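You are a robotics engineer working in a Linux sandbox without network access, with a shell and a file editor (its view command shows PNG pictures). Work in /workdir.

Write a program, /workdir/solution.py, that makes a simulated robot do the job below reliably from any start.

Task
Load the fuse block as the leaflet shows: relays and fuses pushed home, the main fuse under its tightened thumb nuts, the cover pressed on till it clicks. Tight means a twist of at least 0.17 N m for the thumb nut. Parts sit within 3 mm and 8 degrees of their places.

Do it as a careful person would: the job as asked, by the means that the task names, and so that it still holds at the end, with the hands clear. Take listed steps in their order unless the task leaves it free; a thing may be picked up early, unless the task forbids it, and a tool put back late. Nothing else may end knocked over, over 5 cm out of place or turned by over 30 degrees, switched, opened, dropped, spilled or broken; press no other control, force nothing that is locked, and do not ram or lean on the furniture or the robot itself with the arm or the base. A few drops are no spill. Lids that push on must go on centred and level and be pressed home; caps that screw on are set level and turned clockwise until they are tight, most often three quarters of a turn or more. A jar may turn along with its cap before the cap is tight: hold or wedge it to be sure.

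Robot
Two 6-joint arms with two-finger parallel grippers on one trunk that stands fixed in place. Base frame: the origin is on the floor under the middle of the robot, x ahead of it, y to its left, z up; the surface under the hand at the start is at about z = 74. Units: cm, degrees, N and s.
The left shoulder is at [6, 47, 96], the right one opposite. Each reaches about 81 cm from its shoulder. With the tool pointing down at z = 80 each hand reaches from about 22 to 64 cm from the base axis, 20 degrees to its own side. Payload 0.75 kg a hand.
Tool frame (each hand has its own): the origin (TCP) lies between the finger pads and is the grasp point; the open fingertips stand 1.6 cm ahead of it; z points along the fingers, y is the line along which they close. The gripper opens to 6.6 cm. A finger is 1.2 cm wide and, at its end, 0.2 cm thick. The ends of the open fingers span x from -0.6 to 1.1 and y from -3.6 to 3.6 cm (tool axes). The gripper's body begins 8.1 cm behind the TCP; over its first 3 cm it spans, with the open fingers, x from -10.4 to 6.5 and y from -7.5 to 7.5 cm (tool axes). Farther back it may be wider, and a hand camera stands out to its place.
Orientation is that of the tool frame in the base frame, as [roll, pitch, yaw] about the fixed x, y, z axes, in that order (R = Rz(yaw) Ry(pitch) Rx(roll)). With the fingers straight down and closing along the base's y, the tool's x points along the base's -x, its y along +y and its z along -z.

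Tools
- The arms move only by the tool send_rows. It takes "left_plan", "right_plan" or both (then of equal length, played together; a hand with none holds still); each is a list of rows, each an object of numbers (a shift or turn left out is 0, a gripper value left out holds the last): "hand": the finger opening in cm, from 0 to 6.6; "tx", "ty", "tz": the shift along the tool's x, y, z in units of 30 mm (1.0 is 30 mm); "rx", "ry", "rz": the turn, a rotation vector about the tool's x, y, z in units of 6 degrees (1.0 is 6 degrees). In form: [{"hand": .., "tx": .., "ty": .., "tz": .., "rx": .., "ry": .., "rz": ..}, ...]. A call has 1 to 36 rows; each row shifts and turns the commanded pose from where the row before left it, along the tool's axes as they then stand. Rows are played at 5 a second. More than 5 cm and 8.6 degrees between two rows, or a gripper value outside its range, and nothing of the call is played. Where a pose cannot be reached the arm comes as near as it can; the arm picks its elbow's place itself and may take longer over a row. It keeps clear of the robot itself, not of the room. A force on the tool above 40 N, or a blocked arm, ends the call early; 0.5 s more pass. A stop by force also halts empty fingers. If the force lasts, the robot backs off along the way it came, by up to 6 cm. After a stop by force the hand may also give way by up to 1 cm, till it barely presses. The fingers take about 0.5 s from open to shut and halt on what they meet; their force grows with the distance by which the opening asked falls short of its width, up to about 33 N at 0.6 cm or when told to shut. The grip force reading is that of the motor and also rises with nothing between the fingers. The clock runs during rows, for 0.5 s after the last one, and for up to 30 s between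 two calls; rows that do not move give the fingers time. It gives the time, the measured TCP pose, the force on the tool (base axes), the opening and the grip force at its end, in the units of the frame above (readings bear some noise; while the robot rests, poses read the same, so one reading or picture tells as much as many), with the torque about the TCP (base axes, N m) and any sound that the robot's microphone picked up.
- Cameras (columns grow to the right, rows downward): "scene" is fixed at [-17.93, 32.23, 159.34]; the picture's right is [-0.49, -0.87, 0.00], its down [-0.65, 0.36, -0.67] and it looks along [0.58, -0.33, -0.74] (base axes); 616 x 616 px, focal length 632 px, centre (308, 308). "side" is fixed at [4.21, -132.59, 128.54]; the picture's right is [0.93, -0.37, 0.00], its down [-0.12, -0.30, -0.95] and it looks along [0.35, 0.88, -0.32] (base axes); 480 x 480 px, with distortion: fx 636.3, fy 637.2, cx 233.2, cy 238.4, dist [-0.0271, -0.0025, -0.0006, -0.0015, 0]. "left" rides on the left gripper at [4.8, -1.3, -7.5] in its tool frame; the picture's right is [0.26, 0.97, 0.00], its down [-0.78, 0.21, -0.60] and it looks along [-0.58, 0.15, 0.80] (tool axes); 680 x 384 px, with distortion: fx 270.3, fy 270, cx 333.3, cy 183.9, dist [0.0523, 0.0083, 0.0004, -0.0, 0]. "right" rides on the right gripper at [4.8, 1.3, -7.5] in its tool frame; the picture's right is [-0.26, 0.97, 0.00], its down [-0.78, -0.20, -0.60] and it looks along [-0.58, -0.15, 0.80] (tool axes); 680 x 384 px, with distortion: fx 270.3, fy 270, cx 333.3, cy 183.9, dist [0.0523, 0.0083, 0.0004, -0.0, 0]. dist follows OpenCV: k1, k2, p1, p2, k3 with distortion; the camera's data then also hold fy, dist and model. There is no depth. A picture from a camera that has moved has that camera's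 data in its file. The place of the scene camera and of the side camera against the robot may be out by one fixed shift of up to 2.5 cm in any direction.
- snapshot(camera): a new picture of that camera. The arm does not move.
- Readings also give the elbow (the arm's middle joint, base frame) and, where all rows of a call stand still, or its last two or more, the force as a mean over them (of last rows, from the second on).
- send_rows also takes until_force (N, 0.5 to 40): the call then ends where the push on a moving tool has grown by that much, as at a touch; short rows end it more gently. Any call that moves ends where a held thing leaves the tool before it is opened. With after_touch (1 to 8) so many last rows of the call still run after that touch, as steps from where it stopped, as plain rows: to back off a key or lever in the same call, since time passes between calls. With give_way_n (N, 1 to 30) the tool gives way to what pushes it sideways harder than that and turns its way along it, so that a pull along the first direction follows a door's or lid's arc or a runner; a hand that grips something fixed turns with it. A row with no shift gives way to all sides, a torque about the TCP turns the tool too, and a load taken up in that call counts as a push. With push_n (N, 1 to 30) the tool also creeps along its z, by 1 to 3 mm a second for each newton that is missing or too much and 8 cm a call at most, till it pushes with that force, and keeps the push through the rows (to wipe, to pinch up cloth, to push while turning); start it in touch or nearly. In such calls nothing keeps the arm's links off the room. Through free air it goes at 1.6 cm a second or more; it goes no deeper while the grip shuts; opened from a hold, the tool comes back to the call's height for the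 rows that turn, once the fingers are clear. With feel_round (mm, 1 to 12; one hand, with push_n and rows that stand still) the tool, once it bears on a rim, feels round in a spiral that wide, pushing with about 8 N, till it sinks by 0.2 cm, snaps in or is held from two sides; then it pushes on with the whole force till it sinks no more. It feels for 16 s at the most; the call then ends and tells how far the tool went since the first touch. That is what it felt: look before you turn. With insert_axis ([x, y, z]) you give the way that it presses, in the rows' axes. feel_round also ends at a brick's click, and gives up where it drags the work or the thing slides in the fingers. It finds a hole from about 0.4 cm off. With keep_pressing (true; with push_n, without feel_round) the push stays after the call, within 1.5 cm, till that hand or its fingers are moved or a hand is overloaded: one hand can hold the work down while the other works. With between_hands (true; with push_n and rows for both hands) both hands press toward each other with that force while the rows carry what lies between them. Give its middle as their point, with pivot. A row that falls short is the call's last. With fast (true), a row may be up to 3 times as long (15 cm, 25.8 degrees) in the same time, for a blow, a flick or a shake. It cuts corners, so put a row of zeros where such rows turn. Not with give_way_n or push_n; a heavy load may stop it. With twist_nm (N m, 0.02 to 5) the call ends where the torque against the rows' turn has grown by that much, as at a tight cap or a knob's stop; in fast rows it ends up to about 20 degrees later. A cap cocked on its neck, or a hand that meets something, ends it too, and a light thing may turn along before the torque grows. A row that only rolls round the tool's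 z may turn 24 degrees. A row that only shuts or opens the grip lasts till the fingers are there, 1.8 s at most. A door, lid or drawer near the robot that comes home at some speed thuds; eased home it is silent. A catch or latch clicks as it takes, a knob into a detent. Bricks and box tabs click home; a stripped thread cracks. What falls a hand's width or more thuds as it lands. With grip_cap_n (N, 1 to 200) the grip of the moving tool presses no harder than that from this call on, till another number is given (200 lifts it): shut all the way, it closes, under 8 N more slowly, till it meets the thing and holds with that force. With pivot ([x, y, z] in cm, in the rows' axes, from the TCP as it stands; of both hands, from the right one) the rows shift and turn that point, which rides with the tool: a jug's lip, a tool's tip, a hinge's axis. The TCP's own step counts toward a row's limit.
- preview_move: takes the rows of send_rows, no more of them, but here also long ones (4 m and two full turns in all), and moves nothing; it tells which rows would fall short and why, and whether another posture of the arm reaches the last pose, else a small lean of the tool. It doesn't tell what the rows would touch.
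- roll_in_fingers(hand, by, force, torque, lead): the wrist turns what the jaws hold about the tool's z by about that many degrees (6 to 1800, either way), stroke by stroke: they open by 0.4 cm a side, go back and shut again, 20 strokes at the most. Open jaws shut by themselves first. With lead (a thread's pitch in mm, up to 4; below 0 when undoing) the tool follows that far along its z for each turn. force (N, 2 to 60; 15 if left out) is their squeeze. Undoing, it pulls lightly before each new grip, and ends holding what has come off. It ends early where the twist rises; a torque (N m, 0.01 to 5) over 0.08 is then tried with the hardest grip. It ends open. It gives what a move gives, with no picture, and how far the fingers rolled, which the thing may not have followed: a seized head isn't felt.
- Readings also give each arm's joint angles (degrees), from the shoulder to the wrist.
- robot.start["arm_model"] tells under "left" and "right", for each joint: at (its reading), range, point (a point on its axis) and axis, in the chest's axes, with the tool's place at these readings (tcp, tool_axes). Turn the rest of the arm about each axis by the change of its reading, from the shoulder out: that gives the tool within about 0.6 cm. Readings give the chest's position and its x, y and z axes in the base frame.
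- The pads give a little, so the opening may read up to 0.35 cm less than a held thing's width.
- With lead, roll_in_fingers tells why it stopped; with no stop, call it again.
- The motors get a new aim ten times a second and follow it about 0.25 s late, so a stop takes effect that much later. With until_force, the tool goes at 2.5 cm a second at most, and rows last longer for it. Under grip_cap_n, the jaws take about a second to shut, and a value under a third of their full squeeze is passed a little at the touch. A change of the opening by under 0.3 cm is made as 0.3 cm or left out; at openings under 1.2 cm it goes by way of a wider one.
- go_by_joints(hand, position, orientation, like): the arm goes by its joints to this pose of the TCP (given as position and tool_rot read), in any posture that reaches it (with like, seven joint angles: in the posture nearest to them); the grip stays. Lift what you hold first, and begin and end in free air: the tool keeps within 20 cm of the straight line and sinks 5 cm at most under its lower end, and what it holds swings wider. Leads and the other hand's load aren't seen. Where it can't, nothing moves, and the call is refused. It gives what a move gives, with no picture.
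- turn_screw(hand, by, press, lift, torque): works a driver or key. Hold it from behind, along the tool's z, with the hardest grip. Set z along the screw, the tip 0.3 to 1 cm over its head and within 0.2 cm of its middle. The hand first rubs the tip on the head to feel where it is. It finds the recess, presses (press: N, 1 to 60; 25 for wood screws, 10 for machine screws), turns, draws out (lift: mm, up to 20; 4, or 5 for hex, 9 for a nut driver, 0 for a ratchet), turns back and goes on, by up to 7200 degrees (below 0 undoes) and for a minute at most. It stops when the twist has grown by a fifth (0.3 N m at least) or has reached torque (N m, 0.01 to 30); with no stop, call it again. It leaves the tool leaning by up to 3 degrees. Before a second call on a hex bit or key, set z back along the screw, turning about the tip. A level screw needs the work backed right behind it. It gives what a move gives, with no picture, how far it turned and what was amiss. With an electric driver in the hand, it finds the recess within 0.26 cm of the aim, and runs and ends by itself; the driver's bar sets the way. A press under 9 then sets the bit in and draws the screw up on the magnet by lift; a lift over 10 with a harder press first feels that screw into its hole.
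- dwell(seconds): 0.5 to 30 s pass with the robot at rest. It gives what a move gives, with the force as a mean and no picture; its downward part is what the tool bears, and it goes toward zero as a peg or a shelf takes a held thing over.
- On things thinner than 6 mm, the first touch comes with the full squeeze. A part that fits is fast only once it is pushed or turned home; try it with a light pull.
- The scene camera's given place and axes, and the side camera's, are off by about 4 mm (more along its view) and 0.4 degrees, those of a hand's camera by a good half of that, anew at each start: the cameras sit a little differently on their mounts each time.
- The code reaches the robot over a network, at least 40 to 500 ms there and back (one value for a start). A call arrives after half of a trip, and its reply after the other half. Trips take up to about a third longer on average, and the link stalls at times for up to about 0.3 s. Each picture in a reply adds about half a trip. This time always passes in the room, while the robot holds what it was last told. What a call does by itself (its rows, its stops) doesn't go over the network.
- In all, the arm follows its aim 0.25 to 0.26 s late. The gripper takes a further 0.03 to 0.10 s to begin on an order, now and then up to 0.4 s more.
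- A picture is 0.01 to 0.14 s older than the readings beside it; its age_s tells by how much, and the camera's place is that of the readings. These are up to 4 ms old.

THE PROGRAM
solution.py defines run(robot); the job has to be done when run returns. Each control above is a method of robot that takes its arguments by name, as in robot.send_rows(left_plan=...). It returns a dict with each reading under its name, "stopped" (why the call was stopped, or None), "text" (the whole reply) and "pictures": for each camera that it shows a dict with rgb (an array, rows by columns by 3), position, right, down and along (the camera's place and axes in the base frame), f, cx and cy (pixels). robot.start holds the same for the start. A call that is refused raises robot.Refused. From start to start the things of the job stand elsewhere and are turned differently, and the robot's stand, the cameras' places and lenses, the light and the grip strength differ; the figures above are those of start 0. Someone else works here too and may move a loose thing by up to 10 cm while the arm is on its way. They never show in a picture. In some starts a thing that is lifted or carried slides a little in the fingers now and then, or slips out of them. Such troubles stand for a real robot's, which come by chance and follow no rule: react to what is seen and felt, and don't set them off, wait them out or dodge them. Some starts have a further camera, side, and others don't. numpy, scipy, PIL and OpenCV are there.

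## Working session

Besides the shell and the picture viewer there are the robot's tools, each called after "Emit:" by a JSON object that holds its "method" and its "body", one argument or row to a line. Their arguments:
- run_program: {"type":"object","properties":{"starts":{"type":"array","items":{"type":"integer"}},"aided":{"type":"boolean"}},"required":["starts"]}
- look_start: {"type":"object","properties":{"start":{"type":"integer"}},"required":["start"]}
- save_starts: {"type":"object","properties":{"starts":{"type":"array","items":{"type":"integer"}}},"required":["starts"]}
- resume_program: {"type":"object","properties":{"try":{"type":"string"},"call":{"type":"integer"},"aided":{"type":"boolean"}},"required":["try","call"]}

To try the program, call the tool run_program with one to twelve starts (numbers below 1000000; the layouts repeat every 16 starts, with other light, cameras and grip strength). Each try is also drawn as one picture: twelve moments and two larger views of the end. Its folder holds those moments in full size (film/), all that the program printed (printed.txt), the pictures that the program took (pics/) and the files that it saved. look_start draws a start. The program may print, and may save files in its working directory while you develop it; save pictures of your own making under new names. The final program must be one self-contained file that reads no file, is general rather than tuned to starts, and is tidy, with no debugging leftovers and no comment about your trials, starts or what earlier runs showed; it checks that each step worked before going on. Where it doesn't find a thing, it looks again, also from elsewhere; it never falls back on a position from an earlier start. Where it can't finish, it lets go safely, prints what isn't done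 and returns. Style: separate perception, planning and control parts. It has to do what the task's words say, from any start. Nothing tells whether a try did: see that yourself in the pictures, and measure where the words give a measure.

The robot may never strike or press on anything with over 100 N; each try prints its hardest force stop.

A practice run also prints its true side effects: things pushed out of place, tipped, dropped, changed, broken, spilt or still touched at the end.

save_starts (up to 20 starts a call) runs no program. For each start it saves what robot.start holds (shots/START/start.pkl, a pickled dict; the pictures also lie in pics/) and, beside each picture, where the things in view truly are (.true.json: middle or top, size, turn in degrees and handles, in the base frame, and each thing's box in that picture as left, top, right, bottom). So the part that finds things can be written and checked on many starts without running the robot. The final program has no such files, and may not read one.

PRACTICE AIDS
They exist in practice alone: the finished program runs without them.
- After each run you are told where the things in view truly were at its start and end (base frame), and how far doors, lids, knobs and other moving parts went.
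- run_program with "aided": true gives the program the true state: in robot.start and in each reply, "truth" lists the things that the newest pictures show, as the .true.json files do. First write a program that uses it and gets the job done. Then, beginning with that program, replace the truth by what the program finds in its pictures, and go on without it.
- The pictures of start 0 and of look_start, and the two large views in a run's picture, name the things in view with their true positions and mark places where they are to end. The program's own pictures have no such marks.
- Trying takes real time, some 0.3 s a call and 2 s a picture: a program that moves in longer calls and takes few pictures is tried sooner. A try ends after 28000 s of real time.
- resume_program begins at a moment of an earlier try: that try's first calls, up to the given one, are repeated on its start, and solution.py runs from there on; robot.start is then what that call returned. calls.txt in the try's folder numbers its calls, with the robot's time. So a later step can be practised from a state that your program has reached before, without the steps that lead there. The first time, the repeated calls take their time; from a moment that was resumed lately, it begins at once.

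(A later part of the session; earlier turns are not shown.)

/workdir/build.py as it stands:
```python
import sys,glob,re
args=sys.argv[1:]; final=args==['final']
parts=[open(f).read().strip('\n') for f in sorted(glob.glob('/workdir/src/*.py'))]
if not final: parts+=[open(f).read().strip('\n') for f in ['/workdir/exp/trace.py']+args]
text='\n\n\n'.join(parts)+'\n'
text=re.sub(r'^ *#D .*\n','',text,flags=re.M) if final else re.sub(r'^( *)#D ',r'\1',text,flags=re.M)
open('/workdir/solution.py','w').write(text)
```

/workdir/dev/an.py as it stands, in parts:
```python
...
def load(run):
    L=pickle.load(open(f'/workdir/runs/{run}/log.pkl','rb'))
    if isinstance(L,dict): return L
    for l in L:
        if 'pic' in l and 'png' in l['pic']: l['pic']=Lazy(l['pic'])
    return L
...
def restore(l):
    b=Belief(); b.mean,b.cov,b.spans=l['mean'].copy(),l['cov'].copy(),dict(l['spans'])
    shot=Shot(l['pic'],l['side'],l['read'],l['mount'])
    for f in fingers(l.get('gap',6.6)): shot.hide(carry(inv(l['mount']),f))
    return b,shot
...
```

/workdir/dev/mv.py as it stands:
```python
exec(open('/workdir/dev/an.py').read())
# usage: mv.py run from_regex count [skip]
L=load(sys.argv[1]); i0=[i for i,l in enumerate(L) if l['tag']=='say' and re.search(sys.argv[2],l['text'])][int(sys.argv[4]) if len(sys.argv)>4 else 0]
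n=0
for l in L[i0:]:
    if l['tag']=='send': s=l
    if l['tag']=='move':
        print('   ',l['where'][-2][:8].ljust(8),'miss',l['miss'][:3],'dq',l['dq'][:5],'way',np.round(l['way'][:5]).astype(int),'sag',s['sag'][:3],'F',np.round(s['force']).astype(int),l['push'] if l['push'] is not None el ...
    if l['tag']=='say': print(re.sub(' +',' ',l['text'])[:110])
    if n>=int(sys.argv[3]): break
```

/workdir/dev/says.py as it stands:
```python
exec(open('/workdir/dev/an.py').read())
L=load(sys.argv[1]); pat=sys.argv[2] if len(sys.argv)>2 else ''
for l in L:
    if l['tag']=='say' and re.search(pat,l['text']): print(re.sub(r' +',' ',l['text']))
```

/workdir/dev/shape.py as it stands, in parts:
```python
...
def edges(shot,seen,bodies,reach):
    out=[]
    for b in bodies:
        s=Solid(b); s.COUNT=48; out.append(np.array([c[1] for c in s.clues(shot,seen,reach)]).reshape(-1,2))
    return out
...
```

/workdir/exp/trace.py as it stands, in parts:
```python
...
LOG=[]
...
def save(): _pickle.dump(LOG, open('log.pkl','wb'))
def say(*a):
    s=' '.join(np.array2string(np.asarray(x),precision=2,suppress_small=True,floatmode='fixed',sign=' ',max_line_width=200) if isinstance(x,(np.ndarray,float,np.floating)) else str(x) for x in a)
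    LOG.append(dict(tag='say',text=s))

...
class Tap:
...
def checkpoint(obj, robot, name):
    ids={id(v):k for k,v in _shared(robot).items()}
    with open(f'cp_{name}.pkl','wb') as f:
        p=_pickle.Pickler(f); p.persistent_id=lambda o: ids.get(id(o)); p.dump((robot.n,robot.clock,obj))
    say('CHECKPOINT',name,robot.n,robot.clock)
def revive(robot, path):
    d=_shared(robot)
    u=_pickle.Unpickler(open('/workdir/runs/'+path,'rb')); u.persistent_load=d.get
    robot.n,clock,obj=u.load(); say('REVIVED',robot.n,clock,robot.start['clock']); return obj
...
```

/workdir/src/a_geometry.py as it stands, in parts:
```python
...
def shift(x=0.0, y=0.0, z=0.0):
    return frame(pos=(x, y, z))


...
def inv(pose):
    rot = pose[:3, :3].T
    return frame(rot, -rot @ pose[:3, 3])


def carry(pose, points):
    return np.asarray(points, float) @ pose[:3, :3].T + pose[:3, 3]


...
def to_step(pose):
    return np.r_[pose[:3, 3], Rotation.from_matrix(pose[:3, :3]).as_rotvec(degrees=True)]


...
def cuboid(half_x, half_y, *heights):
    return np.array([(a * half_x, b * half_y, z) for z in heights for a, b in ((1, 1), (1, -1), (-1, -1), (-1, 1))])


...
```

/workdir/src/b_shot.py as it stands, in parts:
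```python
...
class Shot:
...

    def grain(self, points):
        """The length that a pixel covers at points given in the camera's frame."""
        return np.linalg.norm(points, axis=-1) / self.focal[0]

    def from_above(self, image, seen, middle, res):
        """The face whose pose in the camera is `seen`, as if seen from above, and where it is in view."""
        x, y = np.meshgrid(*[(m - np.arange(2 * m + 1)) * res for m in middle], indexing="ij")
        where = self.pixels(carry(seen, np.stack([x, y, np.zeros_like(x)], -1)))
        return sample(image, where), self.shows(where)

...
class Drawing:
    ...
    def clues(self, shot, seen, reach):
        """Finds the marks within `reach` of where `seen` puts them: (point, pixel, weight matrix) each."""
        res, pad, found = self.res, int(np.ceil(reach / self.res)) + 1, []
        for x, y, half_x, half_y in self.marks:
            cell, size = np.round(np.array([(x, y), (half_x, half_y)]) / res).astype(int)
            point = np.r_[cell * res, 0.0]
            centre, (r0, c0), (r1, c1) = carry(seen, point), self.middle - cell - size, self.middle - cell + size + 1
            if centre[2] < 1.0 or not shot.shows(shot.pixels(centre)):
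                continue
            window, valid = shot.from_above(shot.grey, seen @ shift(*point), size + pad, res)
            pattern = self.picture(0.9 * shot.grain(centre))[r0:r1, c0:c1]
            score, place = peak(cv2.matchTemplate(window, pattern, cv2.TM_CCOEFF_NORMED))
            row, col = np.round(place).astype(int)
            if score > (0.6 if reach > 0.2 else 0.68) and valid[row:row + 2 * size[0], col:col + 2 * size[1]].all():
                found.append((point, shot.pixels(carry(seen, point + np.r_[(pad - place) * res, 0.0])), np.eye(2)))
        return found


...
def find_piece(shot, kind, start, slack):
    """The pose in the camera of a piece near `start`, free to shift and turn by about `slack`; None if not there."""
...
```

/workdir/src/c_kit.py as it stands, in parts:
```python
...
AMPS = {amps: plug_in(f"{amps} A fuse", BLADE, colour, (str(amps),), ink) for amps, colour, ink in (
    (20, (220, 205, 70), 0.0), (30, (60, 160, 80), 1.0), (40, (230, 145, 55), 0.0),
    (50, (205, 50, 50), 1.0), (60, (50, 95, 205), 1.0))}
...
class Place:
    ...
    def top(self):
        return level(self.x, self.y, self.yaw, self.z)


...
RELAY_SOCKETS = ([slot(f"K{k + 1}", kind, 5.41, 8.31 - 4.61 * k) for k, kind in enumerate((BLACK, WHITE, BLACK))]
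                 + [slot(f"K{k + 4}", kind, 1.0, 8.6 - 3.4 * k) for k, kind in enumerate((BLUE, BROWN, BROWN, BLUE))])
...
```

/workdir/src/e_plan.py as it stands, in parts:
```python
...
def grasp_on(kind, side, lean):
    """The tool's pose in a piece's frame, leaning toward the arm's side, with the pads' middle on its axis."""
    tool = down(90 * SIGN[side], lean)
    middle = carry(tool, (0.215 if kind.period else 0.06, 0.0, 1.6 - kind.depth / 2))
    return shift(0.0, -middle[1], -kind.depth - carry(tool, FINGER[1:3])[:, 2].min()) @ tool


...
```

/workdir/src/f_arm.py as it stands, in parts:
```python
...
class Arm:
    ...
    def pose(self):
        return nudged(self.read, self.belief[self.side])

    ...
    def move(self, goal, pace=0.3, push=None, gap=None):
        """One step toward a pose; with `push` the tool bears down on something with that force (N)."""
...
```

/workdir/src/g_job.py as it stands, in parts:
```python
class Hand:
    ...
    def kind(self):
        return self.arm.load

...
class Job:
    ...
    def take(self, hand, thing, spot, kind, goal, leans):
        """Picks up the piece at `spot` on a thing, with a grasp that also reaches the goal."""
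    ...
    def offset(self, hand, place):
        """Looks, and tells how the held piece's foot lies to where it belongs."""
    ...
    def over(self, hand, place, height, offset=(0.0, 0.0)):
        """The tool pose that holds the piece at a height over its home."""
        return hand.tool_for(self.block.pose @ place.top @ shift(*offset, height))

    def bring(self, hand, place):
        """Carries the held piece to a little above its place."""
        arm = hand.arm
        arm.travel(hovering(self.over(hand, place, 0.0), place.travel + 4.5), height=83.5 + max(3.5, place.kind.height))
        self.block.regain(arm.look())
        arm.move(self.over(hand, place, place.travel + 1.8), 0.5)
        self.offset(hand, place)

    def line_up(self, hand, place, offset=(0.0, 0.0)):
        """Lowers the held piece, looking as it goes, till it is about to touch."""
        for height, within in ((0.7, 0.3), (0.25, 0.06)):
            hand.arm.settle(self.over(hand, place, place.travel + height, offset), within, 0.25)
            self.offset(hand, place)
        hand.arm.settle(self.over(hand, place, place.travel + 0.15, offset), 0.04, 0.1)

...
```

```bash
cd /workdir; python3 dev/says.py 028_start0 | cut -c1-130 | tail -130
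```

```text
rises [ 10.35 16.30 12.84 18.19 11.97 17.78] [ 0.03 0.07 0.08]
mount right [ 4.66 1.36 -7.43] 1
rises [ 9.65 17.73 12.84 19.37 10.86 19.00] [-0.11 0.29 -0.17]
mount left [ 4.79 -1.00 -7.64] 1
found block [47.45 -3.88 -3.11] from [ 46.00 3.00 92.00]
PLUG K1 True
lost tray
found tray [40.99 29.47 -3.32] from [ 44.00 32.00 96.00]
take black relay gap 2.67 off [-0.02 -0.04 0.06 0.01 -0.06 -0.44] lean 30.00
 bring 1 1 [ 0.20 -0.03 2.49 -0.03 0.41 0.52] F -5.60 
 line_up 1 1 [ 0.10 -0.24 2.19 -0.10 -0.16 0.20] F -3.50 
 line_up 1 1 [ 0.05 0.03 1.30 0.06 0.13 0.14] F 1.60 
 enter 1 1 [ 0.01 0.04 0.71 -0.11 0.18 0.37] F 10.60 
 press 1 1 [ 0.02 -0.00 0.44 -0.45 0.72 0.49] F 18.60 
 press 1 1 [ 0.01 -0.00 0.04 -0.46 0.36 0.24] F 22.40 heard: snap
 snapped True
 inspect K1 1 [ 0.03 0.01 0.06 -0.01 0.03 0.16]
CHECKPOINT p0 56 92.40
PLUG K2 True
take white relay gap 2.67 off [ 0.02 0.10 -0.07 -0.63 0.50 0.37] lean 40.00
 bring 1 1 [ 0.00 0.17 2.62 0.09 0.41 0.68] F -5.10 
 line_up 1 1 [ 0.04 0.04 1.96 -0.12 -0.09 0.34] F 3.60 
 line_up 1 1 [-0.00 0.07 1.23 0.19 0.08 0.10] F 1.60 
 enter 1 1 [ 0.19 -0.16 1.17 -0.56 -0.32 0.14] F 12.30 
 line_up 1 1 [ 0.06 0.13 1.88 0.41 -0.17 -0.25] F -5.90 
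 line_up 1 1 [ 0.02 0.01 1.21 0.02 0.14 0.19] F -5.90 
 enter 1 1 [ 0.15 -0.14 1.14 -0.66 -0.12 0.50] F 12.90 
 line_up 1 1 [-0.02 0.04 1.83 0.00 -0.15 0.06] F -7.60 
 line_up 1 1 [ 0.06 -0.01 1.53 0.02 -0.19 -0.05] F 2.60 
 enter 1 1 [ 0.25 -0.10 1.13 -0.77 -0.17 0.61] F 11.80 
 line_up 1 1 [ 0.05 0.01 1.76 -0.01 0.11 0.16] F -6.80 
 line_up 1 1 [ 0.04 0.01 1.31 0.13 0.15 0.32] F -6.80 
 enter 1 1 [ 0.09 -0.07 1.12 -0.50 -0.22 0.06] F 10.80 
 line_up 1 1 [-0.12 0.11 1.72 0.12 -0.04 -0.17] F -7.50 
 line_up 1 1 [-0.04 0.02 1.24 -0.07 0.18 0.10] F -7.80 
 enter 1 1 [-0.02 -0.02 1.12 -0.36 0.30 0.20] F 10.70 
 line_up 1 1 [ 0.21 -0.06 1.99 -0.25 -0.28 -0.12] F -6.30 
 line_up 1 1 [ 0.07 0.04 1.42 -0.22 -0.00 0.14] F -6.00 
 enter 1 1 [-0.03 0.09 0.66 -0.09 0.59 0.79] F 9.10 
 press 1 1 [-0.02 0.00 0.46 -0.37 0.70 0.92] F 16.40 
 press 1 1 [ 0.00 -0.10 0.32 -0.49 0.45 0.89] F 23.30 
 press 1 1 [-0.01 -0.11 -0.02 -0.36 0.42 0.53] F 24.40 heard: snap
 snapped True
 inspect K2 1 [ 0.01 -0.06 0.00 0.02 0.05 0.70]
CHECKPOINT p1 161 245.50
PLUG K3 False
take black relay gap 2.67 off [-0.08 -0.02 0.01 0.19 0.15 -0.11] lean 30.00
 down 0.11 4.20
 down 0.08 9.30
 block from the pick True [-0.34 -1.62 0.28 0.84 -2.39 -5.67]
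take black relay gap 2.67 off [ 0.01 0.01 0.12 -0.09 -0.09 0.10] lean 30.00
 bring 1 1 [ 0.15 0.25 3.83 0.46 -0.65 0.07] F 3.50 
 line_up 1 1 [-0.15 -0.08 1.24 -0.38 0.26 -0.29] F 3.00 
 line_up 1 1 [ 0.02 -0.05 1.42 -0.05 -0.14 0.07] F -6.50 
 enter 1 1 [ 0.03 -0.00 0.69 0.14 -0.32 -0.27] F 8.60 
 press 1 1 [ 0.03 0.01 0.47 0.26 0.26 -0.24] F 16.10 
 press 1 1 [ 0.02 0.00 0.05 0.21 -0.26 -0.33] F 19.80 heard: snap
 snapped True
 inspect K3 1 [ 0.00 -0.01 0.04 -0.00 0.01 -0.36]
CHECKPOINT p2 233 366.30
PLUG K4 True
take blue relay gap 1.43 off [ 0.04 -0.02 -0.09 0.25 0.07 -0.32] lean 30.00
 bring 1 1 [ 0.11 0.13 2.88 -0.14 0.09 0.10] F 4.00 
 line_up 1 1 [ 0.03 -0.04 1.80 -0.22 0.02 0.25] F 3.60 
 line_up 1 1 [ 0.07 -0.02 1.44 -0.02 -0.39 -0.07] F 3.60 
 enter 1 1 [-0.03 -0.10 0.63 -0.09 0.07 -0.09] F 11.20 
 press 1 1 [-0.00 -0.11 0.44 -0.37 0.16 0.01] F 19.90 
 press 1 1 [-0.01 -0.09 0.01 -0.43 0.10 0.29] F 22.80 heard: snap
 snapped True
 inspect K4 1 [ 0.00 -0.07 0.03 -0.00 -0.00 0.04]
CHECKPOINT p3 272 423.10
PLUG K5 True
take brown relay gap 1.43 off [-0.00 -0.09 -0.02 -0.14 0.29 -0.29] lean 30.00
 bring 1 1 [ 0.13 0.17 2.74 0.11 0.24 0.28] F 4.40 
 line_up 1 1 [-0.10 0.08 1.57 -0.03 0.16 0.14] F 3.60 
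 line_up 1 1 [ 0.01 -0.07 1.45 -0.02 -0.01 -0.02] F -3.70 
 enter 1 1 [ 0.04 -0.01 0.63 0.09 0.16 0.16] F 9.60 
 press 1 1 [ 0.04 -0.02 0.41 -0.26 0.13 0.11] F 19.20 
 press 1 1 [ 0.04 -0.02 0.35 -0.53 0.02 0.03] F 24.00 
 press 1 1 [ 0.01 -0.02 -0.04 -0.11 0.38 0.02] F 23.60 heard: snap
 snapped True
 inspect K5 1 [ 0.04 -0.01 0.01 -0.01 0.00 -0.02]
CHECKPOINT p4 314 484.10
PLUG K6 True
take brown relay gap 1.43 off [-0.01 -0.03 0.07 0.16 -0.14 -0.03] lean 30.00
 bring 1 1 [-0.31 0.21 2.02 0.69 1.17 -0.08] F 2.20 
 line_up 1 1 [ 0.03 0.01 1.69 -0.10 0.09 0.07] F -5.20 
 line_up 1 1 [ 0.05 0.06 1.26 0.06 -0.21 0.29] F 3.60 
 enter 1 1 [ 0.01 0.04 0.73 0.03 0.24 0.07] F 7.30 
 press 1 1 [ 0.01 0.04 0.37 -0.29 0.24 0.07] F 18.60 
 press 1 1 [ 0.01 0.03 -0.00 -0.09 0.55 0.05] F 21.50 heard: snap
 snapped True
 inspect K6 1 [ 0.05 0.03 0.00 -0.02 0.00 -0.09]
CHECKPOINT p5 354 542.40
PLUG K7 True
take blue relay gap 1.43 off [ 0.02 0.07 0.13 -0.22 0.57 -0.63] lean 35.00
 bring 1 1 [ 0.12 0.14 2.76 -0.06 0.06 0.17] F 3.60 
 line_up 1 1 [ 0.00 0.21 1.88 0.01 0.09 0.34] F 3.00 
 line_up 1 1 [-0.16 -0.01 1.23 0.07 0.00 -0.13] F -5.00 
 enter 1 1 [ 0.07 -0.14 1.14 -0.74 -0.29 0.29] F 12.70 
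 line_up 1 1 [-0.04 0.16 1.87 -0.17 -0.08 0.17] F 1.20 
 line_up 1 1 [ 0.12 -0.03 1.35 0.13 -0.19 0.08] F -6.50 
 enter 1 1 [ 0.07 -0.16 1.13 -0.76 -0.01 0.10] F 9.80 
 line_up 1 1 [-0.03 -0.03 1.71 -0.16 0.05 -0.26] F -7.40 
 line_up 1 1 [ 0.04 -0.08 1.43 -0.23 -0.18 0.13] F 0.50 
 enter 1 1 [ 0.01 0.09 0.67 0.46 0.31 0.15] F 2.60 
 press 1 1 [ 0.02 0.04 0.04 0.18 0.61 0.23] F 17.60 heard: snap
 snapped True
 inspect K7 1 [ 0.05 -0.00 0.01 -0.01 -0.00 0.23]
CHECKPOINT p6 424 646.40
PLUG 30 A True
take 30 A fuse gap 0.78 off [-0.10 -0.09 -0.08 -0.08 0.42 0.30] lean 30.00
TROUBLE the 30 A fuse isn't in the hand
```

```bash
cd /workdir && cat dev/crop.py dev/ov.py dev/views.py; cat > dev/t3.py <<'EOF'
exec(open('/workdir/dev/an.py').read())
L=load('028_start0'); 
for l in L[-14:]:
    if l['tag'] in('piece','follow'): print(l['tag'],{k:v for k,v in l.items() if k in('name','good','of','n','step')})
    else: print(l['tag'],l.get('where'))
ls=[l for l in L if l['tag']=='look'][-2:]
cv2.imwrite('/workdir/o.png',np.hstack([cv2.resize(l['pic']['rgb'][60:330,200:470],None,fx=2.5,fy=2.5,interpolation=cv2.INTER_CUBIC) for l in ls])[...,::-1])
EOF
python3 dev/t3.py
```

```text
exec(open('/workdir/dev/an.py').read())
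# usage: crop.py run cols x0,y0,x1,y1 scale pattern [slice]
L=load(sys.argv[1]); x0,y0,x1,y1=map(int,sys.argv[3].split(',')); ims=[];lab=[]
for i,l in enumerate(L):
    if l['tag']=='look' and (re.fullmatch(sys.argv[5],'/'.join(l['where'][:-1])) or re.fullmatch(sys.argv[5],str(i))):
        ims.append(l['pic']['rgb'][y0:y1,x0:x1]); lab.append(f"{i} {l['where'][-2]}")
if len(sys.argv)>6: k=eval(f"np.r_[{sys.argv[6]}]"); ims=[ims[i] for i in k]; lab=[lab[i] for i in k]
sheet(ims,int(sys.argv[2]),'/tmp/a.png',lab,float(sys.argv[4])); print(len(ims))
exec(open('/workdir/dev/an.py').read())
def overlay(shot,items,centre,w,size=480):
    c=np.array(centre,float); k=size/w
    im=cv2.warpAffine(shot.rgb.astype(np.uint8),np.array([[k,0,size/2-k*c[0]],[0,k,size/2-k*c[1]]]),(size,size),flags=cv2.INTER_CUBIC)
    for pts,col in items:
        px=((shot.pixels(pts)-c)*k+size/2).astype(np.float32); cv2.polylines(im,[np.round(cv2.convexHull(px)*16).astype(np.int32)],True,col,1,cv2.LINE_AA,4)
    return im
exec(open('/workdir/dev/an.py').read())
# usage: views.py cols scale run:pattern ...
ims=[];lab=[]
for a in sys.argv[3:]:
    run,pat=a.split(':'); L=load(run)
    for i,l in enumerate(L):
        if 'pic' in l:
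            w=l.get('what') or '/'.join(l['where'][-3:-1])
            if re.fullmatch(pat,w) or re.fullmatch(pat,str(i)): ims.append(l['pic']['rgb']); lab.append(f'{i} {w}')
sheet(ims,int(sys.argv[1]),'/tmp/a.png',lab,float(sys.argv[2])); print(len(ims))
send ['go', 'plug', 'take', 'close_in', 'settle', 'move', '_send']
move ['go', 'plug', 'take', 'close_in', 'settle', 'move']
look ['go', 'plug', 'take', 'close_in', 'look']
follow {'name': 'tray', 'n': 2, 'good': 2}
send ['go', 'plug', 'take', 'grip', '_send']
look ['go', 'plug', 'take', 'look']
follow {'name': 'tray', 'n': 2, 'good': 2}
say None
send ['go', 'plug', 'take', 'move', '_send']
move ['go', 'plug', 'take', 'move']
send ['go', 'plug', 'take', 'move', '_send']
move ['go', 'plug', 'take', 'move']
look ['go', 'plug', 'take', 'look']
say None
```

View /workdir/o.png

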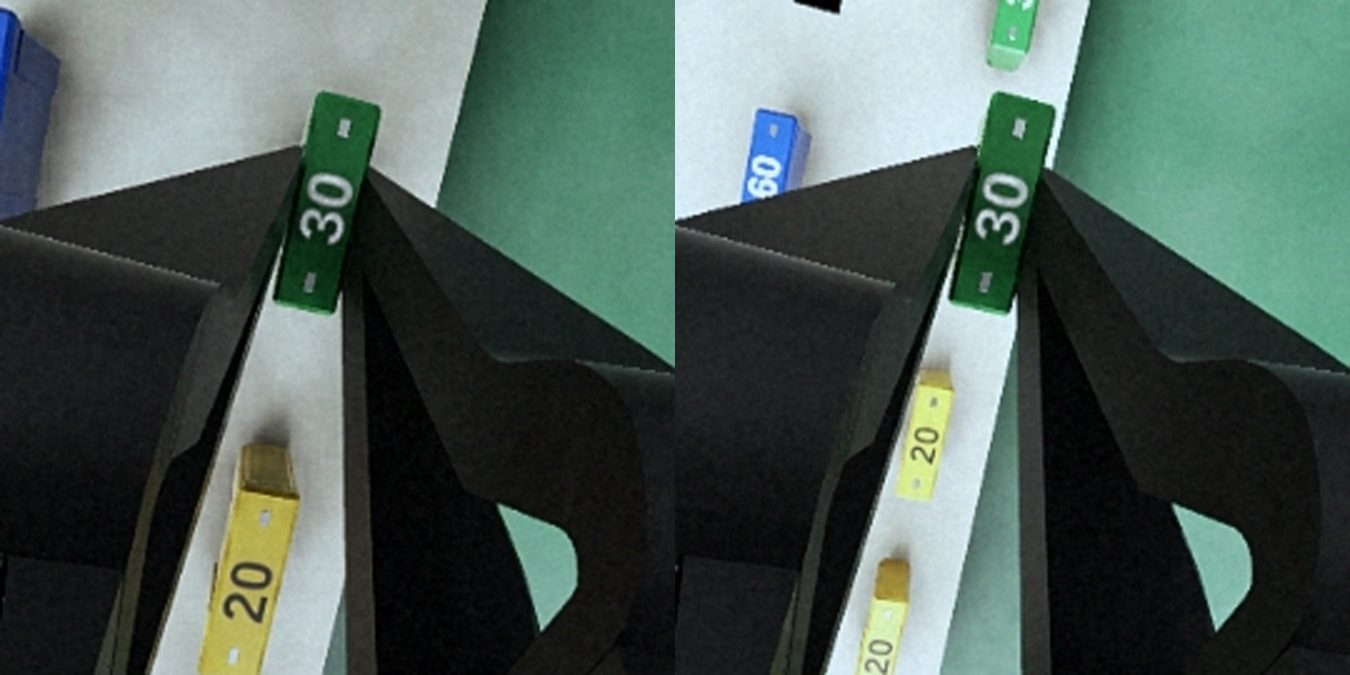

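```bash
cd /workdir && sed -i 's/valid\[row:row + 2 \* size\[0\], col:col + 2 \* size\[1\]\].all():/valid[row:row + 2 * size[0], col:col + 2 * size[1]].mean() > 0.8:/' src/b_shot.py && cat > dev/t3.py <<'EOF'
exec(open('/workdir/dev/an.py').read())
L=load('028_start0'); 
l=[l for l in L if l['tag']=='look'][-1]
b,shot=restore(l); k=AMPS[30]; held=inv(grasp_on(k,'left',30))
s=find_piece(shot,k,inv(l['mount'])@held,np.array((0.1, 0.15, 0.15, 0.4, 0.5, 1.5))); print(LOG)
face=k.close_up[0][0]; x,y,hx,hy=face.marks[0]
_,valid=shot.from_above(shot.grey,s,np.round(np.array([hx,hy])/face.res).astype(int),face.res); print(valid.mean())
EOF
python3 dev/t3.py; python3 dev/mv.py 028_start0 'take white' 60 | cut -c1-170
```

```text
[{'tag': 'piece', 'where': ['<module>', 'find_piece'], 'name': '30 A fuse', 'good': 1, 'of': 2, 'step': array([-0.00, -0.13,  0.00,  0.00,  0.00,  0.00])}]
0.8027562446167097
take white relay gap 2.67 off [ 0.02 0.10 -0.07 -0.63 0.50 0.37] lean 40.00
    take     miss [ 0.04  0.10  0.18] dq [-0.15 -0.24 -0.02 -0.06  0.15] way [-1 -1  1 -1  1] sag [-0.05 -0.86 -0.77] F [ 9  1 -9]  9 
    take     miss [-0.14 -0.11 -0.02] dq [ 0.05 -0.12  0.38  0.28 -0.10] way [ 0 -1 -1 -1  1] sag [ 0.08 -0.74 -0.76] F [-2 -2 -8]  5 
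    travel   miss [-0.02 -0.02 -0.03] dq [ 0.02 -0.01  0.11  0.06 -0.11] way [ 0 -1 -1 -1  1] sag [ 0.05 -0.68 -0.95] F [-1  0 -8]  4 
    travel   miss [-0.27 -0.13 -0.68] dq [ 0.30  0.84 -0.59 -0.38  0.41] way [ 1  1 -1 -1  1] sag [ 0.04 -0.68 -1.00] F [-24  14   0]  16 
    travel   miss [ 0.11  0.16 -0.35] dq [-0.17  0.55 -0.51 -0.07  0.33] way [-1 -1  1  1 -1] sag [-0.10 -1.10 -0.71] F [ 5 -6 -6]  2 
    bring    miss [-0.08  0.11 -0.08] dq [-0.09 -0.05  0.24  0.17  0.21] way [ 1 -1  1  1 -1] sag [-0.02 -1.37 -0.45] F [ 24 -17  -5]  8 
 bring 1 1 [ 0.00 0.17 2.62 0.09 0.41 0.68] F -5.10 
    settle   miss [ 0.02  0.03  0.21] dq [-0.04 -0.42  0.49  0.13 -0.26] way [ 1  1 -1  1 -1] sag [ 0.03 -1.35 -0.57] F [-11   8   4]  6 
 line_up 1 1 [ 0.04 0.04 1.96 -0.12 -0.09 0.34] F 3.60 
    settle   miss [-0.06  0.01  0.07] dq [-0.02 -0.06 -0.01  0.11  0.26] way [ 1  1 -1  1  1] sag [ 0.05 -1.14 -0.82] F [-4  3  3]  5 
    settle   miss [ 0.04  0.05  0.01] dq [-0.00 -0.07  0.05 -0.23 -0.03] way [ 1  1  0 -1 -1] sag [ 0.06 -1.11 -0.81] F [-2  1  4]  2 
    settle   miss [ 0.03  0.06 -0.03] dq [-0.01 -0.04  0.07 -0.20 -0.02] way [ 0  1 -1  1  1] sag [ 0.06 -1.08 -0.84] F [-1  0  2]  2 
    settle   miss [ 0.01  0.07 -0.08] dq [-0.03  0.08 -0.07 -0.15  0.14] way [ 0  1 -1  1  1] sag [ 0.07 -1.06 -0.87] F [-21  14   2]  2 
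 line_up 1 1 [-0.00 0.07 1.23 0.19 0.08 0.10] F 1.60 
    settle   miss [ 0.15 -0.05  0.16] dq [ 0.01  0.06 -0.42 -0.24 -0.03] way [ 0  1 -1  1 -1] sag [ 0.08 -1.10 -0.84] F [-6  5  2]  2 
    settle   miss [-0.11 -0.02 -0.06] dq [ 0.05 -0.08  0.28  0.13 -0.07] way [ 0 -1  1  1  1] sag [ 0.08 -1.13 -0.62] F [ 24 -18  -4]  5 
    settle   miss [-0.08 -0.01 -0.06] dq [-0.03 -0.01  0.23  0.39 -0.03] way [-1  1 -1  1  1] sag [ 0.06 -1.09 -0.76] F [-15  10   2]  4 
    settle   miss [-0.07 -0.01 -0.06] dq [ 0.00 -0.05  0.27  0.23 -0.12] way [ 1  0 -1 -1 -1] sag [ 0.07 -1.08 -0.88] F [-3  3  1]  2 
    enter    miss [ 0.10 -0.09  0.33] dq [-0.00 -0.10 -0.35  0.00  0.10] way [ 0  1 -1 -1 -1] sag [ 0.07 -1.06 -1.01] F [-19  15   7] 0.0 6 
    enter    miss [ 0.18 -0.12  0.57] dq [-0.07 -0.27 -0.35  0.25  0.04] way [ 0  1  1  1 -1] sag [ 0.07 -1.06 -1.01] F [ 5 -3 12] 4.0 8 
 enter 1 1 [ 0.19 -0.16 1.17 -0.56 -0.32 0.14] F 12.30 
    enter    miss [-0.01  0.11 -0.21] dq [ 0.04 -0.15  0.56 -0.37 -0.41] way [ 0 -1 -1 -1  1] sag [ 0.07 -1.06 -1.01] F [12 -8 -8] 0.0 5 
    settle   miss [ 0.06  0.10  0.10] dq [-0.02  0.05 -0.47 -0.61  0.52] way [ 1 -1 -1 -1  1] sag [ 0.07 -1.06 -1.01] F [-5  3 -6]  4 
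 line_up 1 1 [ 0.06 0.13 1.88 0.41 -0.17 -0.25] F -5.90 
    settle   miss [ 0.04  0.13 -0.27] dq [-0.05  0.18  0.04 -0.26 -0.06] way [ 0  1  1  1 -1] sag [ 0.08 -1.08 -0.77] F [-8  8  5]  5 
    settle   miss [ 0.20 -0.20  0.50] dq [ 0.01  0.31 -1.47 -0.18  0.66] way [ 1 -1 -1  1  1] sag [ 0.11 -1.17 -0.80] F [-8  6 -3]  4 
    settle   miss [ 0.00  0.01 -0.15] dq [ 0.00  0.11  0.05  0.00 -0.14] way [ 0 -1  1  1 -1] sag [ 0.10 -1.32 -0.05] F [ 23 -18  -6]  5 
 line_up 1 1 [ 0.02 0.01 1.21 0.02 0.14 0.19] F -5.90 
    settle   miss [ 0.00  0.03 -0.09] dq [-0.03  0.07  0.03  0.03 -0.03] way [ 0 -1  1  1 -1] sag [ 0.10 -1.38 -0.08] F [ 22 -16  -5]  2 
    enter    miss [ 0.04 -0.03  0.31] dq [-0.06 -0.37  0.28  0.36 -0.16] way [ 1  1  1  1 -1] sag [ 0.11 -1.41 -0.09] F [-6  4  8] 0.0 6 
    enter    miss [ 0.14 -0.11  0.54] dq [-0.09 -0.42  0.08  0.54 -0.21] way [ 1  1 -1 -1 -1] sag [ 0.11 -1.41 -0.09] F [-13  10  13] 4.0 8 
 enter 1 1 [ 0.15 -0.14 1.14 -0.66 -0.12 0.50] F 12.90 
    enter    miss [-0.06  0.05 -0.42] dq [-0.00  0.40 -0.07 -0.02  0.02] way [ 0 -1 -1 -1  1] sag [ 0.11 -1.41 -0.09] F [ 0  0 -8] 0.0 4 
    settle   miss [-0.02  0.05  0.02] dq [ 0.01 -0.39  0.73  0.03 -0.45] way [ 1 -1  1 -1  1] sag [ 0.11 -1.41 -0.09] F [ 18 -13  -8]  5 
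 line_up 1 1 [-0.02 0.04 1.83 0.00 -0.15 0.06] F -7.60 
    settle   miss [ 0.05 -0.03  0.21] dq [ 0.01 -0.07 -0.28 -0.16  0.19] way [ 0  1 -1  1  1] sag [ 0.11 -1.22 -0.76] F [-20  15   3]  4 
 line_up 1 1 [ 0.06 -0.01 1.53 0.02 -0.19 -0.05] F 2.60 
    settle   miss [ 0.04 -0.04  0.13] dq [ 0.01 -0.09 -0.02  0.02 -0.07] way [ 0  1  1  1 -1] sag [ 0.10 -1.19 -0.62] F [ 1  0  4]  5 
    settle   miss [-0.01  0.02 -0.10] dq [-0.04  0.04  0.14  0.16 -0.10] way [ 0  1  1  1  1] sag [ 0.10 -1.14 -0.61] F [ 2  0  5]  4 
    enter    miss [ 0.17 -0.07  0.28] dq [-0.01 -0.15 -0.17 -0.06 -0.23] way [ 1  1 -1  0 -1] sag [ 0.12 -1.16 -0.70] F [-13  11   5] 0.0 6 
    enter    miss [ 0.22 -0.06  0.52] dq [-0.17 -0.50  0.31  0.64 -0.47] way [ 0  1  1  1  0] sag [ 0.12 -1.16 -0.70] F [-1  2 12] 4.0 8 
 enter 1 1 [ 0.25 -0.10 1.13 -0.77 -0.17 0.61] F 11.80 
    enter    miss [-0.04  0.07 -0.41] dq [-0.04  0.31  0.13  0.11 -0.13] way [ 0 -1 -1 -1  1] sag [ 0.12 -1.16 -0.70] F [ 3 -2 -8] 0.0 5 
    settle   miss [ 0.06  0.02 -0.07] dq [-0.04  0.12 -0.11 -0.04 -0.04] way [ 1 -1 -1 -1  1] sag [ 0.12 -1.16 -0.70] F [-2  2 -7]  5 
 line_up 1 1 [ 0.05 0.01 1.76 -0.01 0.11 0.16] F -6.80 
    settle   miss [ 0.10 -0.04 -0.04] dq [-0.04  0.28 -0.43  0.06  0.01] way [ 1  1  1  1 -1] sag [ 0.13 -1.22 -0.64] F [ 2  0  4]  4 
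    settle   miss [ 0.07  0.10 -0.16] dq [-0.06  0.25 -0.30 -0.29  0.18] way [ 1 -1  1 -1  1] sag [ 0.15 -1.36 -0.43] F [ 4 -4 -6]  2 
    settle   miss [ 0.06  0.03 -0.04] dq [-0.07  0.17 -0.24  0.03  0.11] way [ 1 -1  1  1 -1] sag [ 0.18 -1.48 -0.28] F [ 15 -11  -6]  2 
    settle   miss [ 0.05  0.01 -0.03] dq [ 0.00  0.11 -0.20 -0.16  0.03] way [ 1 -1  1 -1 -1] sag [ 0.22 -1.57 -0.16] F [ 21 -16  -7]  2 
 line_up 1 1 [ 0.04 0.01 1.31 0.13 0.15 0.32] F -6.80 
    settle   miss [-0.07 -0.06 -0.05] dq [ 0.05 -0.11  0.40  0.28 -0.35] way [ 0 -1  1  1 -1] sag [ 0.22 -1.62 -0.06] F [ 25 -19  -7]  2 
    settle   miss [ 0.06 -0.00  0.03] dq [-0.01  0.02 -0.08 -0.07 -0.06] way [-1  1 -1 -1  1] sag [ 0.19 -1.57 -0.26] F [-12   9   2]  4 
    settle   miss [-0.11 -0.00 -0.00] dq [ 0.09 -0.05  0.02 -0.21  0.22] way [ 1  0  1 -1  1] sag [ 0.19 -1.58 -0.22] F [ 2 -1 -4]  2 
    settle   miss [ 0.10 -0.12  0.29] dq [-0.04  0.08 -0.57  0.25  0.21] way [-1  1 -1  1 -1] sag [ 0.11 -1.55 -0.23] F [-3  2  3]  4 
    enter    miss [ 0.09 -0.07  0.27] dq [-0.00 -0.29  0.18  0.16 -0.33] way [ 1  1  1 -1 -1] sag [ 0.13 -1.59  0.13] F [-17  12   5] 0.0 10 
    enter    miss [ 0.09 -0.06  0.51] dq [-0.08 -0.47  0.17  0.39 -0.08] way [ 0  1 -1 -1  1] sag [ 0.13 -1.59  0.13] F [  1   0  11] 4.0 8 
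 enter 1 1 [ 0.09 -0.07 1.12 -0.50 -0.22 0.06] F 10.80 
    enter    miss [-0.01  0.00 -0.20] dq [ 0.01  0.14  0.11  0.09 -0.21] way [ 0 -1 -1 -1  1] sag [ 0.13 -1.59  0.13] F [10 -8 -7] 0.0 4 
    settle   miss [-0.08  0.13 -0.08] dq [-0.05 -0.32  0.75  0.08 -0.22] way [ 1 -1  1 -1  1] sag [ 0.13 -1.59  0.13] F [-2  1 -8]  4 
 line_up 1 1 [-0.12 0.11 1.72 0.12 -0.04 -0.17] F -7.50 
    settle   miss [ 0.13 -0.15  0.30] dq [ 0.03  0.05 -0.55  0.02  0.05] way [ 0  1 -1  1 -1] sag [ 0.15 -1.43 -0.54] F [-20  15   2]  4 
    settle   miss [-0.11  0.04 -0.23] dq [ 0.03 -0.20  0.84  0.20 -0.53] way [-1 -1  1  1 -1] sag [ 0.14 -1.46 -0.26] F [ 26 -19  -6]  4 
    settle   miss [ 0.06 -0.08  0.08] dq [-0.02  0.20 -0.47  0.12  0.17] way [-1  1 -1 -1  1] sag [ 0.12 -1.36 -0.68] F [-21  15   2]  4 
    settle   miss [-0.02  0.00 -0.11] dq [-0.01  0.04  0.17  0.16 -0.15] way [ 0 -1  1 -1 -1] sag [ 0.13 -1.46 -0.45] F [ 19 -14  -8]  2 
 line_up 1 1 [-0.04 0.02 1.24 -0.07 0.18 0.10] F -7.80 
    settle   miss [ 0.00  0.03 -0.14] dq [ 0.06 -0.08  0.35 -0.24 -0.38] way [ 1 -1  1 -1 -1] sag [ 0.14 -1.47 -0.53] F [ 26 -18  -6]  2 
    enter    miss [ 0.00 -0.02  0.29] dq [-0.02 -0.18 -0.17 -0.01  0.33] way [-1  1 -1  1  1] sag [ 0.11 -1.43 -0.84] F [-21  15   2] 0.0 5 
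    enter    miss [ 0.03  0.01  0.51] dq [-0.14 -0.39 -0.07  0.32  0.46] way [ 0  1  1  1 -1] sag [ 0.11 -1.43 -0.84] F [  0   0  11] 4.0 8 
 enter 1 1 [-0.02 -0.02 1.12 -0.36 0.30 0.20] F 10.70 
    enter    miss [ 0.17 -0.11  0.17] dq [ 0.02  0.45 -1.23 -0.34  0.48] way [ 0 -1 -1 -1  1] sag [ 0.11 -1.43 -0.84] F [ 15 -11  -7] 0.0 4 
    settle   miss [ 0.22 -0.10  0.19] dq [-0.06  0.45 -1.19 -0.08  0.41] way [ 1 -1  1 -1  1] sag [ 0.11 -1.43 -0.84] F [ 24 -17  -6]  2 
 line_up 1 1 [ 0.21 -0.06 1.99 -0.25 -0.28 -0.12] F -6.30 
    settle   miss [ 0.03 -0.02  0.08] dq [-0.04 -0.09  0.12  0.25 -0.15] way [ 1 -1  1  1 -1] sag [ 0.14 -1.66 -0.25] F [ 26 -17  -6]  5 
 line_up 1 1 [ 0.07 0.04 1.42 -0.22 -0.00 0.14] F -6.00 
    settle   miss [ 0.02  0.12 -0.15] dq [-0.03 -0.17  0.56 -0.12 -0.40] way [ 1  1  1 -1 -1] sag [ 0.16 -1.61 -0.31] F [ 9 -5  3]  4 
    settle   miss [-0.10  0.04 -0.17] dq [ 0.07 -0.01  0.25 -0.20 -0.03] way [ 1  1 -1 -1  1] sag [ 0.17 -1.53 -0.59] F [-10   7   0]  4 
    settle   miss [ 0.04 -0.07  0.41] dq [-0.05 -0.01 -0.69  0.09  0.67] way [-1  0 -1  1  1] sag [ 0.12 -1.52 -0.72] F [-15  11   0]  5 
    settle   miss [ 0.05 -0.06  0.32] dq [-0.05  0.02 -0.57  0.13  0.51] way [ 1  0  1 -1 -1] sag [ 0.14 -1.52 -0.37] F [ 4 -2  2]  7 
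```

```bash
cd /workdir && python3 - <<'EOF'
def sub(f,a,b):
    s=open(f).read(); assert s.count(a)==1,(f,a,s.count(a)); open(f,'w').write(s.replace(a,b))
sub('src/b_shot.py','''            window, valid = shot.from_above(shot.grey, seen @ shift(*point), size + pad, res)
''','''            window, _ = shot.from_above(shot.grey, seen @ shift(*point), size + pad, res)
''')
sub('src/b_shot.py','''            row, col = np.round(place).astype(int)
            if score > (0.6 if reach > 0.2 else 0.68) and valid[row:row + 2 * size[0], col:col + 2 * size[1]].mean() > 0.8:
                found.append((point, shot.pixels(carry(seen, point + np.r_[(pad - place) * res, 0.0])), np.eye(2)))
''','''            at = seen @ shift(*point) @ shift(*(pad - place) * res)
            if score > (0.6 if reach > 0.2 else 0.68) and shot.frames(carry(at, cuboid(half_x, half_y, 0.0))):
                found.append((point, shot.pixels(at[:3, 3]), np.eye(2)))
''')
sub('src/b_shot.py','''    def grain(self, points):''','''    def frames(self, points):
        """Whether points given in the camera's frame all lie within the picture's edges."""
        pixels = self.pixels(points)
        return pixels.min() > 1 and (pixels < self.grey.shape[::-1]).all()

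    def grain(self, points):''')
EOF
python3 dev/t3.py
cat > exp/w1.py <<'EOF'
def go(robot):
    j=revive(robot,'028_start0/cp_p0.pkl'); h=j.left; arm=h.arm; s=RELAY_SOCKETS[1]; lip=s.travel
    hole=next(x for x in j.tray.filled if x.kind is s.kind)
    j.take(h,j.tray,hole.top,s.kind,j.block.pose@s.top,(30.,35.,40.)); j.tray.filled.remove(hole)
    j.bring(h,s); checkpoint(j,robot,'k2')
    for k in range(8):
        d=0.2*np.array([np.cos(k*np.pi/4),np.sin(k*np.pi/4)]); say('TRY',d)
        j.line_up(h,s,d)
        arm.move(j.over(h,s,lip-0.3,d),0.1,push=0.0)
        for n in range(12):
            foot=shift(z=-s.kind.height); off=to_step(inv(j.block.pose@s.top@foot)@h.top@foot); say('   rub',n,off,arm.force[2])
            if off[2]<lip-0.2: break
            a=np.radians(157.5*n); arm.move(j.over(h,s,lip-0.4,0.3*np.array([np.cos(a),np.sin(a)])),0.1,push=1.0)
        j.offset(h,s)
        arm.move(shift(z=1.2)@arm.pose,0.3,push=0.0)
def run(robot):
    try: go(Tap(robot))
    except Trouble as t: print('TROUBLE',t); say('TROUBLE',t)
    finally: save()
EOF
python3 build.py exp/w1.py
```

```text
[{'tag': 'piece', 'where': ['<module>', 'find_piece'], 'name': '30 A fuse', 'good': 2, 'of': 2, 'step': array([-0.00, -0.13,  0.01, -0.00,  0.00, -0.04])}]
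0.801894918173988
```

Emit:
{"method": "resume_program", "body": {
  "try": "028_start0",
  "call": 56,
  "aided": true
}}

```text
start 0: the program ran to its end; ended at 319 s after 139 calls; force stops 2, the hardest at 40 N; side effects: wj big2 is still touched; picture: runs/029_start0/film.png
truly, at the start (base frame, cm): main fuse middle [53.6, -22.5, 74.7], turned -109.0 degrees; large relay middle [47.0, 34.6, 76.5], turned 91.0 degrees; large relay middle [47.0, 40.1, 76.5], turned 91.0 degrees; large relay middle [47.1, 29.1, 76.5], turned 91.0 degrees; small relay middle [47.1, 23.6, 76.5], turned 91.0 degrees; small relay middle [41.4, 18.0, 76.5], turned 91.0 degrees; small relay middle [41.3, 23.5, 76.5], turned 91.0 degrees; small relay middle [47.2, 18.1, 76.5], turned 91.0 degrees; maxi fuse middle [36.5, 29.0, 76.2], turned 91.0 degrees; maxi fuse middle [41.2, 34.5, 76.2], turned 91.0 degrees; maxi fuse middle [36.4, 40.0, 76.2], turned 91.0 degrees; maxi fuse middle [36.6, 18.0, 76.2], turned 91.0 degrees; maxi fuse middle [36.4, 34.5, 76.2], turned 91.0 degrees; maxi fuse middle [41.2, 40.0, 76.2], turned 91.0 degrees; maxi fuse middle [36.5, 23.5, 76.2], turned 91.0 degrees; maxi fuse middle [41.3, 29.0, 76.2], turned 91.0 degrees
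truly, at the end (base frame, cm): main fuse middle [53.6, -22.5, 74.7], turned -109.0 degrees; large relay middle [53.3, 4.5, 79.2], turned 90.0 degrees; large relay middle [53.3, -0.1, 81.3], turned 90.0 degrees; large relay middle [47.1, 29.1, 76.5], turned 91.0 degrees; small relay middle [47.1, 23.6, 76.5], turned 91.0 degrees; small relay middle [41.4, 18.0, 76.5], turned 91.0 degrees; small relay middle [41.3, 23.5, 76.5], turned 91.0 degrees; small relay middle [47.2, 18.1, 76.5], turned 91.0 degrees; maxi fuse middle [36.5, 29.0, 76.2], turned 91.0 degrees; maxi fuse middle [41.2, 34.5, 76.2], turned 91.0 degrees; maxi fuse middle [36.4, 40.0, 76.2], turned 91.0 degrees; maxi fuse middle [36.6, 18.0, 76.2], turned 91.0 degrees; maxi fuse middle [36.4, 34.5, 76.2], turned 91.0 degrees; maxi fuse middle [41.2, 40.0, 76.2], turned 91.0 degrees; maxi fuse middle [36.5, 23.5, 76.2], turned 91.0 degrees; maxi fuse middle [41.3, 29.0, 76.2], turned 91.0 degrees
```

```bash
cd /workdir; python3 dev/says.py $(ls runs | tail -1) | cut -c1-130 | tail -130
```

```text
REVIVED 56 92.40 92.80
take white relay gap 2.67 off [-0.01 0.04 -0.16 -0.56 0.33 -0.20] lean 40.00
 bring 1 1 [ 0.04 0.25 2.58 0.27 0.22 0.87] F -6.10 
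CHECKPOINT k2 76 124.60
TRY [ 0.20 0.00]
 line_up 1 1 [ 0.10 0.08 1.76 0.23 0.16 0.26] F 2.10 
 line_up 1 1 [ 0.01 -0.04 1.28 0.22 0.04 -0.01] F 1.60 
 rub 0 [ 0.33 -0.03 1.17 -0.38 -0.24 0.36] 5.90
 rub 1 [ 0.40 -0.05 1.17 -0.29 -0.03 -0.13] 6.40
 rub 2 [-0.04 0.12 0.94 -0.41 -0.49 0.06] -5.30
 rub 3 [-0.00 0.09 0.77 -0.05 0.78 0.02] 6.20
 go 1 1 [-0.01 0.11 0.76 -0.04 0.81 0.05] F 6.20 
TRY [ 0.14 0.14]
 line_up 1 1 [ 0.15 0.18 1.63 -0.03 -0.12 0.11] F -5.60 
 line_up 1 1 [ 0.08 0.15 1.51 -0.02 -0.09 -0.35] F 4.30 
 rub 0 [ 0.28 0.08 1.21 -0.45 -0.63 -0.19] 2.60
 rub 1 [ 0.41 0.01 1.14 -0.30 -0.12 0.32] 6.90
 rub 2 [-0.07 0.14 0.92 -0.52 -0.44 0.18] -4.20
 rub 3 [ 0.02 0.09 0.68 0.12 0.58 0.13] 8.70
 go 1 1 [-0.00 0.08 0.67 0.13 0.58 0.25] F 8.70 
TRY [ 0.00 0.20]
 line_up 1 1 [-0.05 0.16 0.68 0.42 0.22 -0.20] F -15.00 
 line_up 1 1 [ 0.01 0.27 1.42 0.02 0.51 0.07] F -4.30 
 rub 0 [-0.05 0.17 0.94 -0.01 -0.07 -0.08] 4.20
 rub 1 [-0.00 0.14 0.78 0.44 0.75 0.36] 6.70
 go 1 1 [-0.04 0.17 0.78 0.45 0.81 0.39] F 6.70 
TRY [-0.14 0.14]
 line_up 1 1 [-0.15 0.34 1.74 0.32 -0.01 0.35] F -4.80 
 line_up 1 1 [-0.15 0.13 1.42 -0.10 0.26 0.08] F 2.10 
 rub 0 [-0.07 0.18 0.91 -0.13 -0.15 -0.10] 3.90
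 rub 1 [ 0.00 0.14 0.63 -0.07 0.98 0.01] 8.80
 go 1 1 [-0.02 0.12 0.66 -0.08 1.00 0.01] F 8.80 
TRY [-0.20 0.00]
 line_up 1 1 [-0.20 -0.07 1.72 -0.23 -0.01 0.05] F -7.70 
 line_up 1 1 [-0.21 0.05 1.41 -0.03 -0.24 -0.10] F 1.50 
 rub 0 [-0.04 0.13 0.82 -0.10 0.03 0.21] -1.90
 go 1 1 [-0.05 0.12 0.82 -0.12 0.04 0.21] F -1.90 
TRY [-0.14 -0.14]
 line_up 1 1 [-0.34 -0.04 1.34 -0.01 0.41 -0.26] F 3.10 
 line_up 1 1 [-0.24 0.02 1.22 -0.08 0.46 0.13] F 1.80 
 rub 0 [-0.08 -0.23 1.11 -0.31 0.05 -0.14] 5.80
 rub 1 [ 0.10 -0.33 1.08 -0.41 0.13 -0.20] 3.90
 rub 2 [-0.18 -0.09 1.11 -0.32 -0.11 -0.12] -4.00
 rub 3 [ 0.25 -0.32 1.10 -0.40 0.07 0.06] 6.10
 rub 4 [ 0.04 -0.07 1.10 -0.83 -0.40 -0.04] -2.10
 rub 5 [ 0.31 -0.32 1.11 -0.11 -0.18 0.24] 5.60
 rub 6 [ 0.14 -0.11 1.10 -0.54 -0.58 -0.12] -3.40
 rub 7 [ 0.19 -0.11 1.10 -0.50 -0.23 0.42] 6.00
 rub 8 [ 0.29 -0.23 1.10 -0.50 -0.08 0.29] 4.90
 rub 9 [-0.15 -0.09 1.10 -0.62 -0.32 0.19] -3.50
 rub 10 [ 0.33 -0.34 1.08 -0.60 -0.08 0.19] 5.60
 rub 11 [ 0.01 -0.08 1.07 -0.52 -0.41 0.15] -4.00
 go 1 1 [ 0.30 -0.46 1.12 -0.66 -0.15 0.01] F 5.80 
TRY [-0.00 -0.20]
 line_up 1 1 [ 0.10 -0.25 1.59 -0.16 0.20 0.11] F -6.00 
 line_up 1 1 [ 0.04 -0.25 1.37 -0.00 -0.34 -0.33] F -6.90 
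 rub 0 [-0.04 -0.17 1.10 -0.07 -0.15 0.15] 3.50
 rub 1 [ 0.09 -0.25 1.08 0.03 0.08 -0.14] 5.50
 rub 2 [-0.10 0.10 0.93 -0.19 -0.47 0.01] -6.90
 rub 3 [-0.02 0.07 0.81 0.35 0.39 -0.01] 5.10
 go 1 1 [-0.03 0.08 0.80 0.35 0.40 0.07] F 5.10 
TRY [ 0.14 -0.14]
 line_up 1 1 [ 0.19 -0.22 1.99 0.09 0.10 0.13] F 1.70 
 line_up 1 1 [ 0.13 -0.13 1.37 0.01 0.01 -0.07] F 3.40 
 rub 0 [ 0.36 -0.22 1.12 -0.20 -0.45 0.31] 2.50
 rub 1 [ 0.36 -0.21 1.11 -0.40 -0.29 -0.00] 5.50
 rub 2 [-0.09 0.09 0.89 -0.11 -0.39 0.05] -6.00
 go 1 1 [-0.05 0.08 0.89 -0.10 -0.35 0.12] F -6.00 
```

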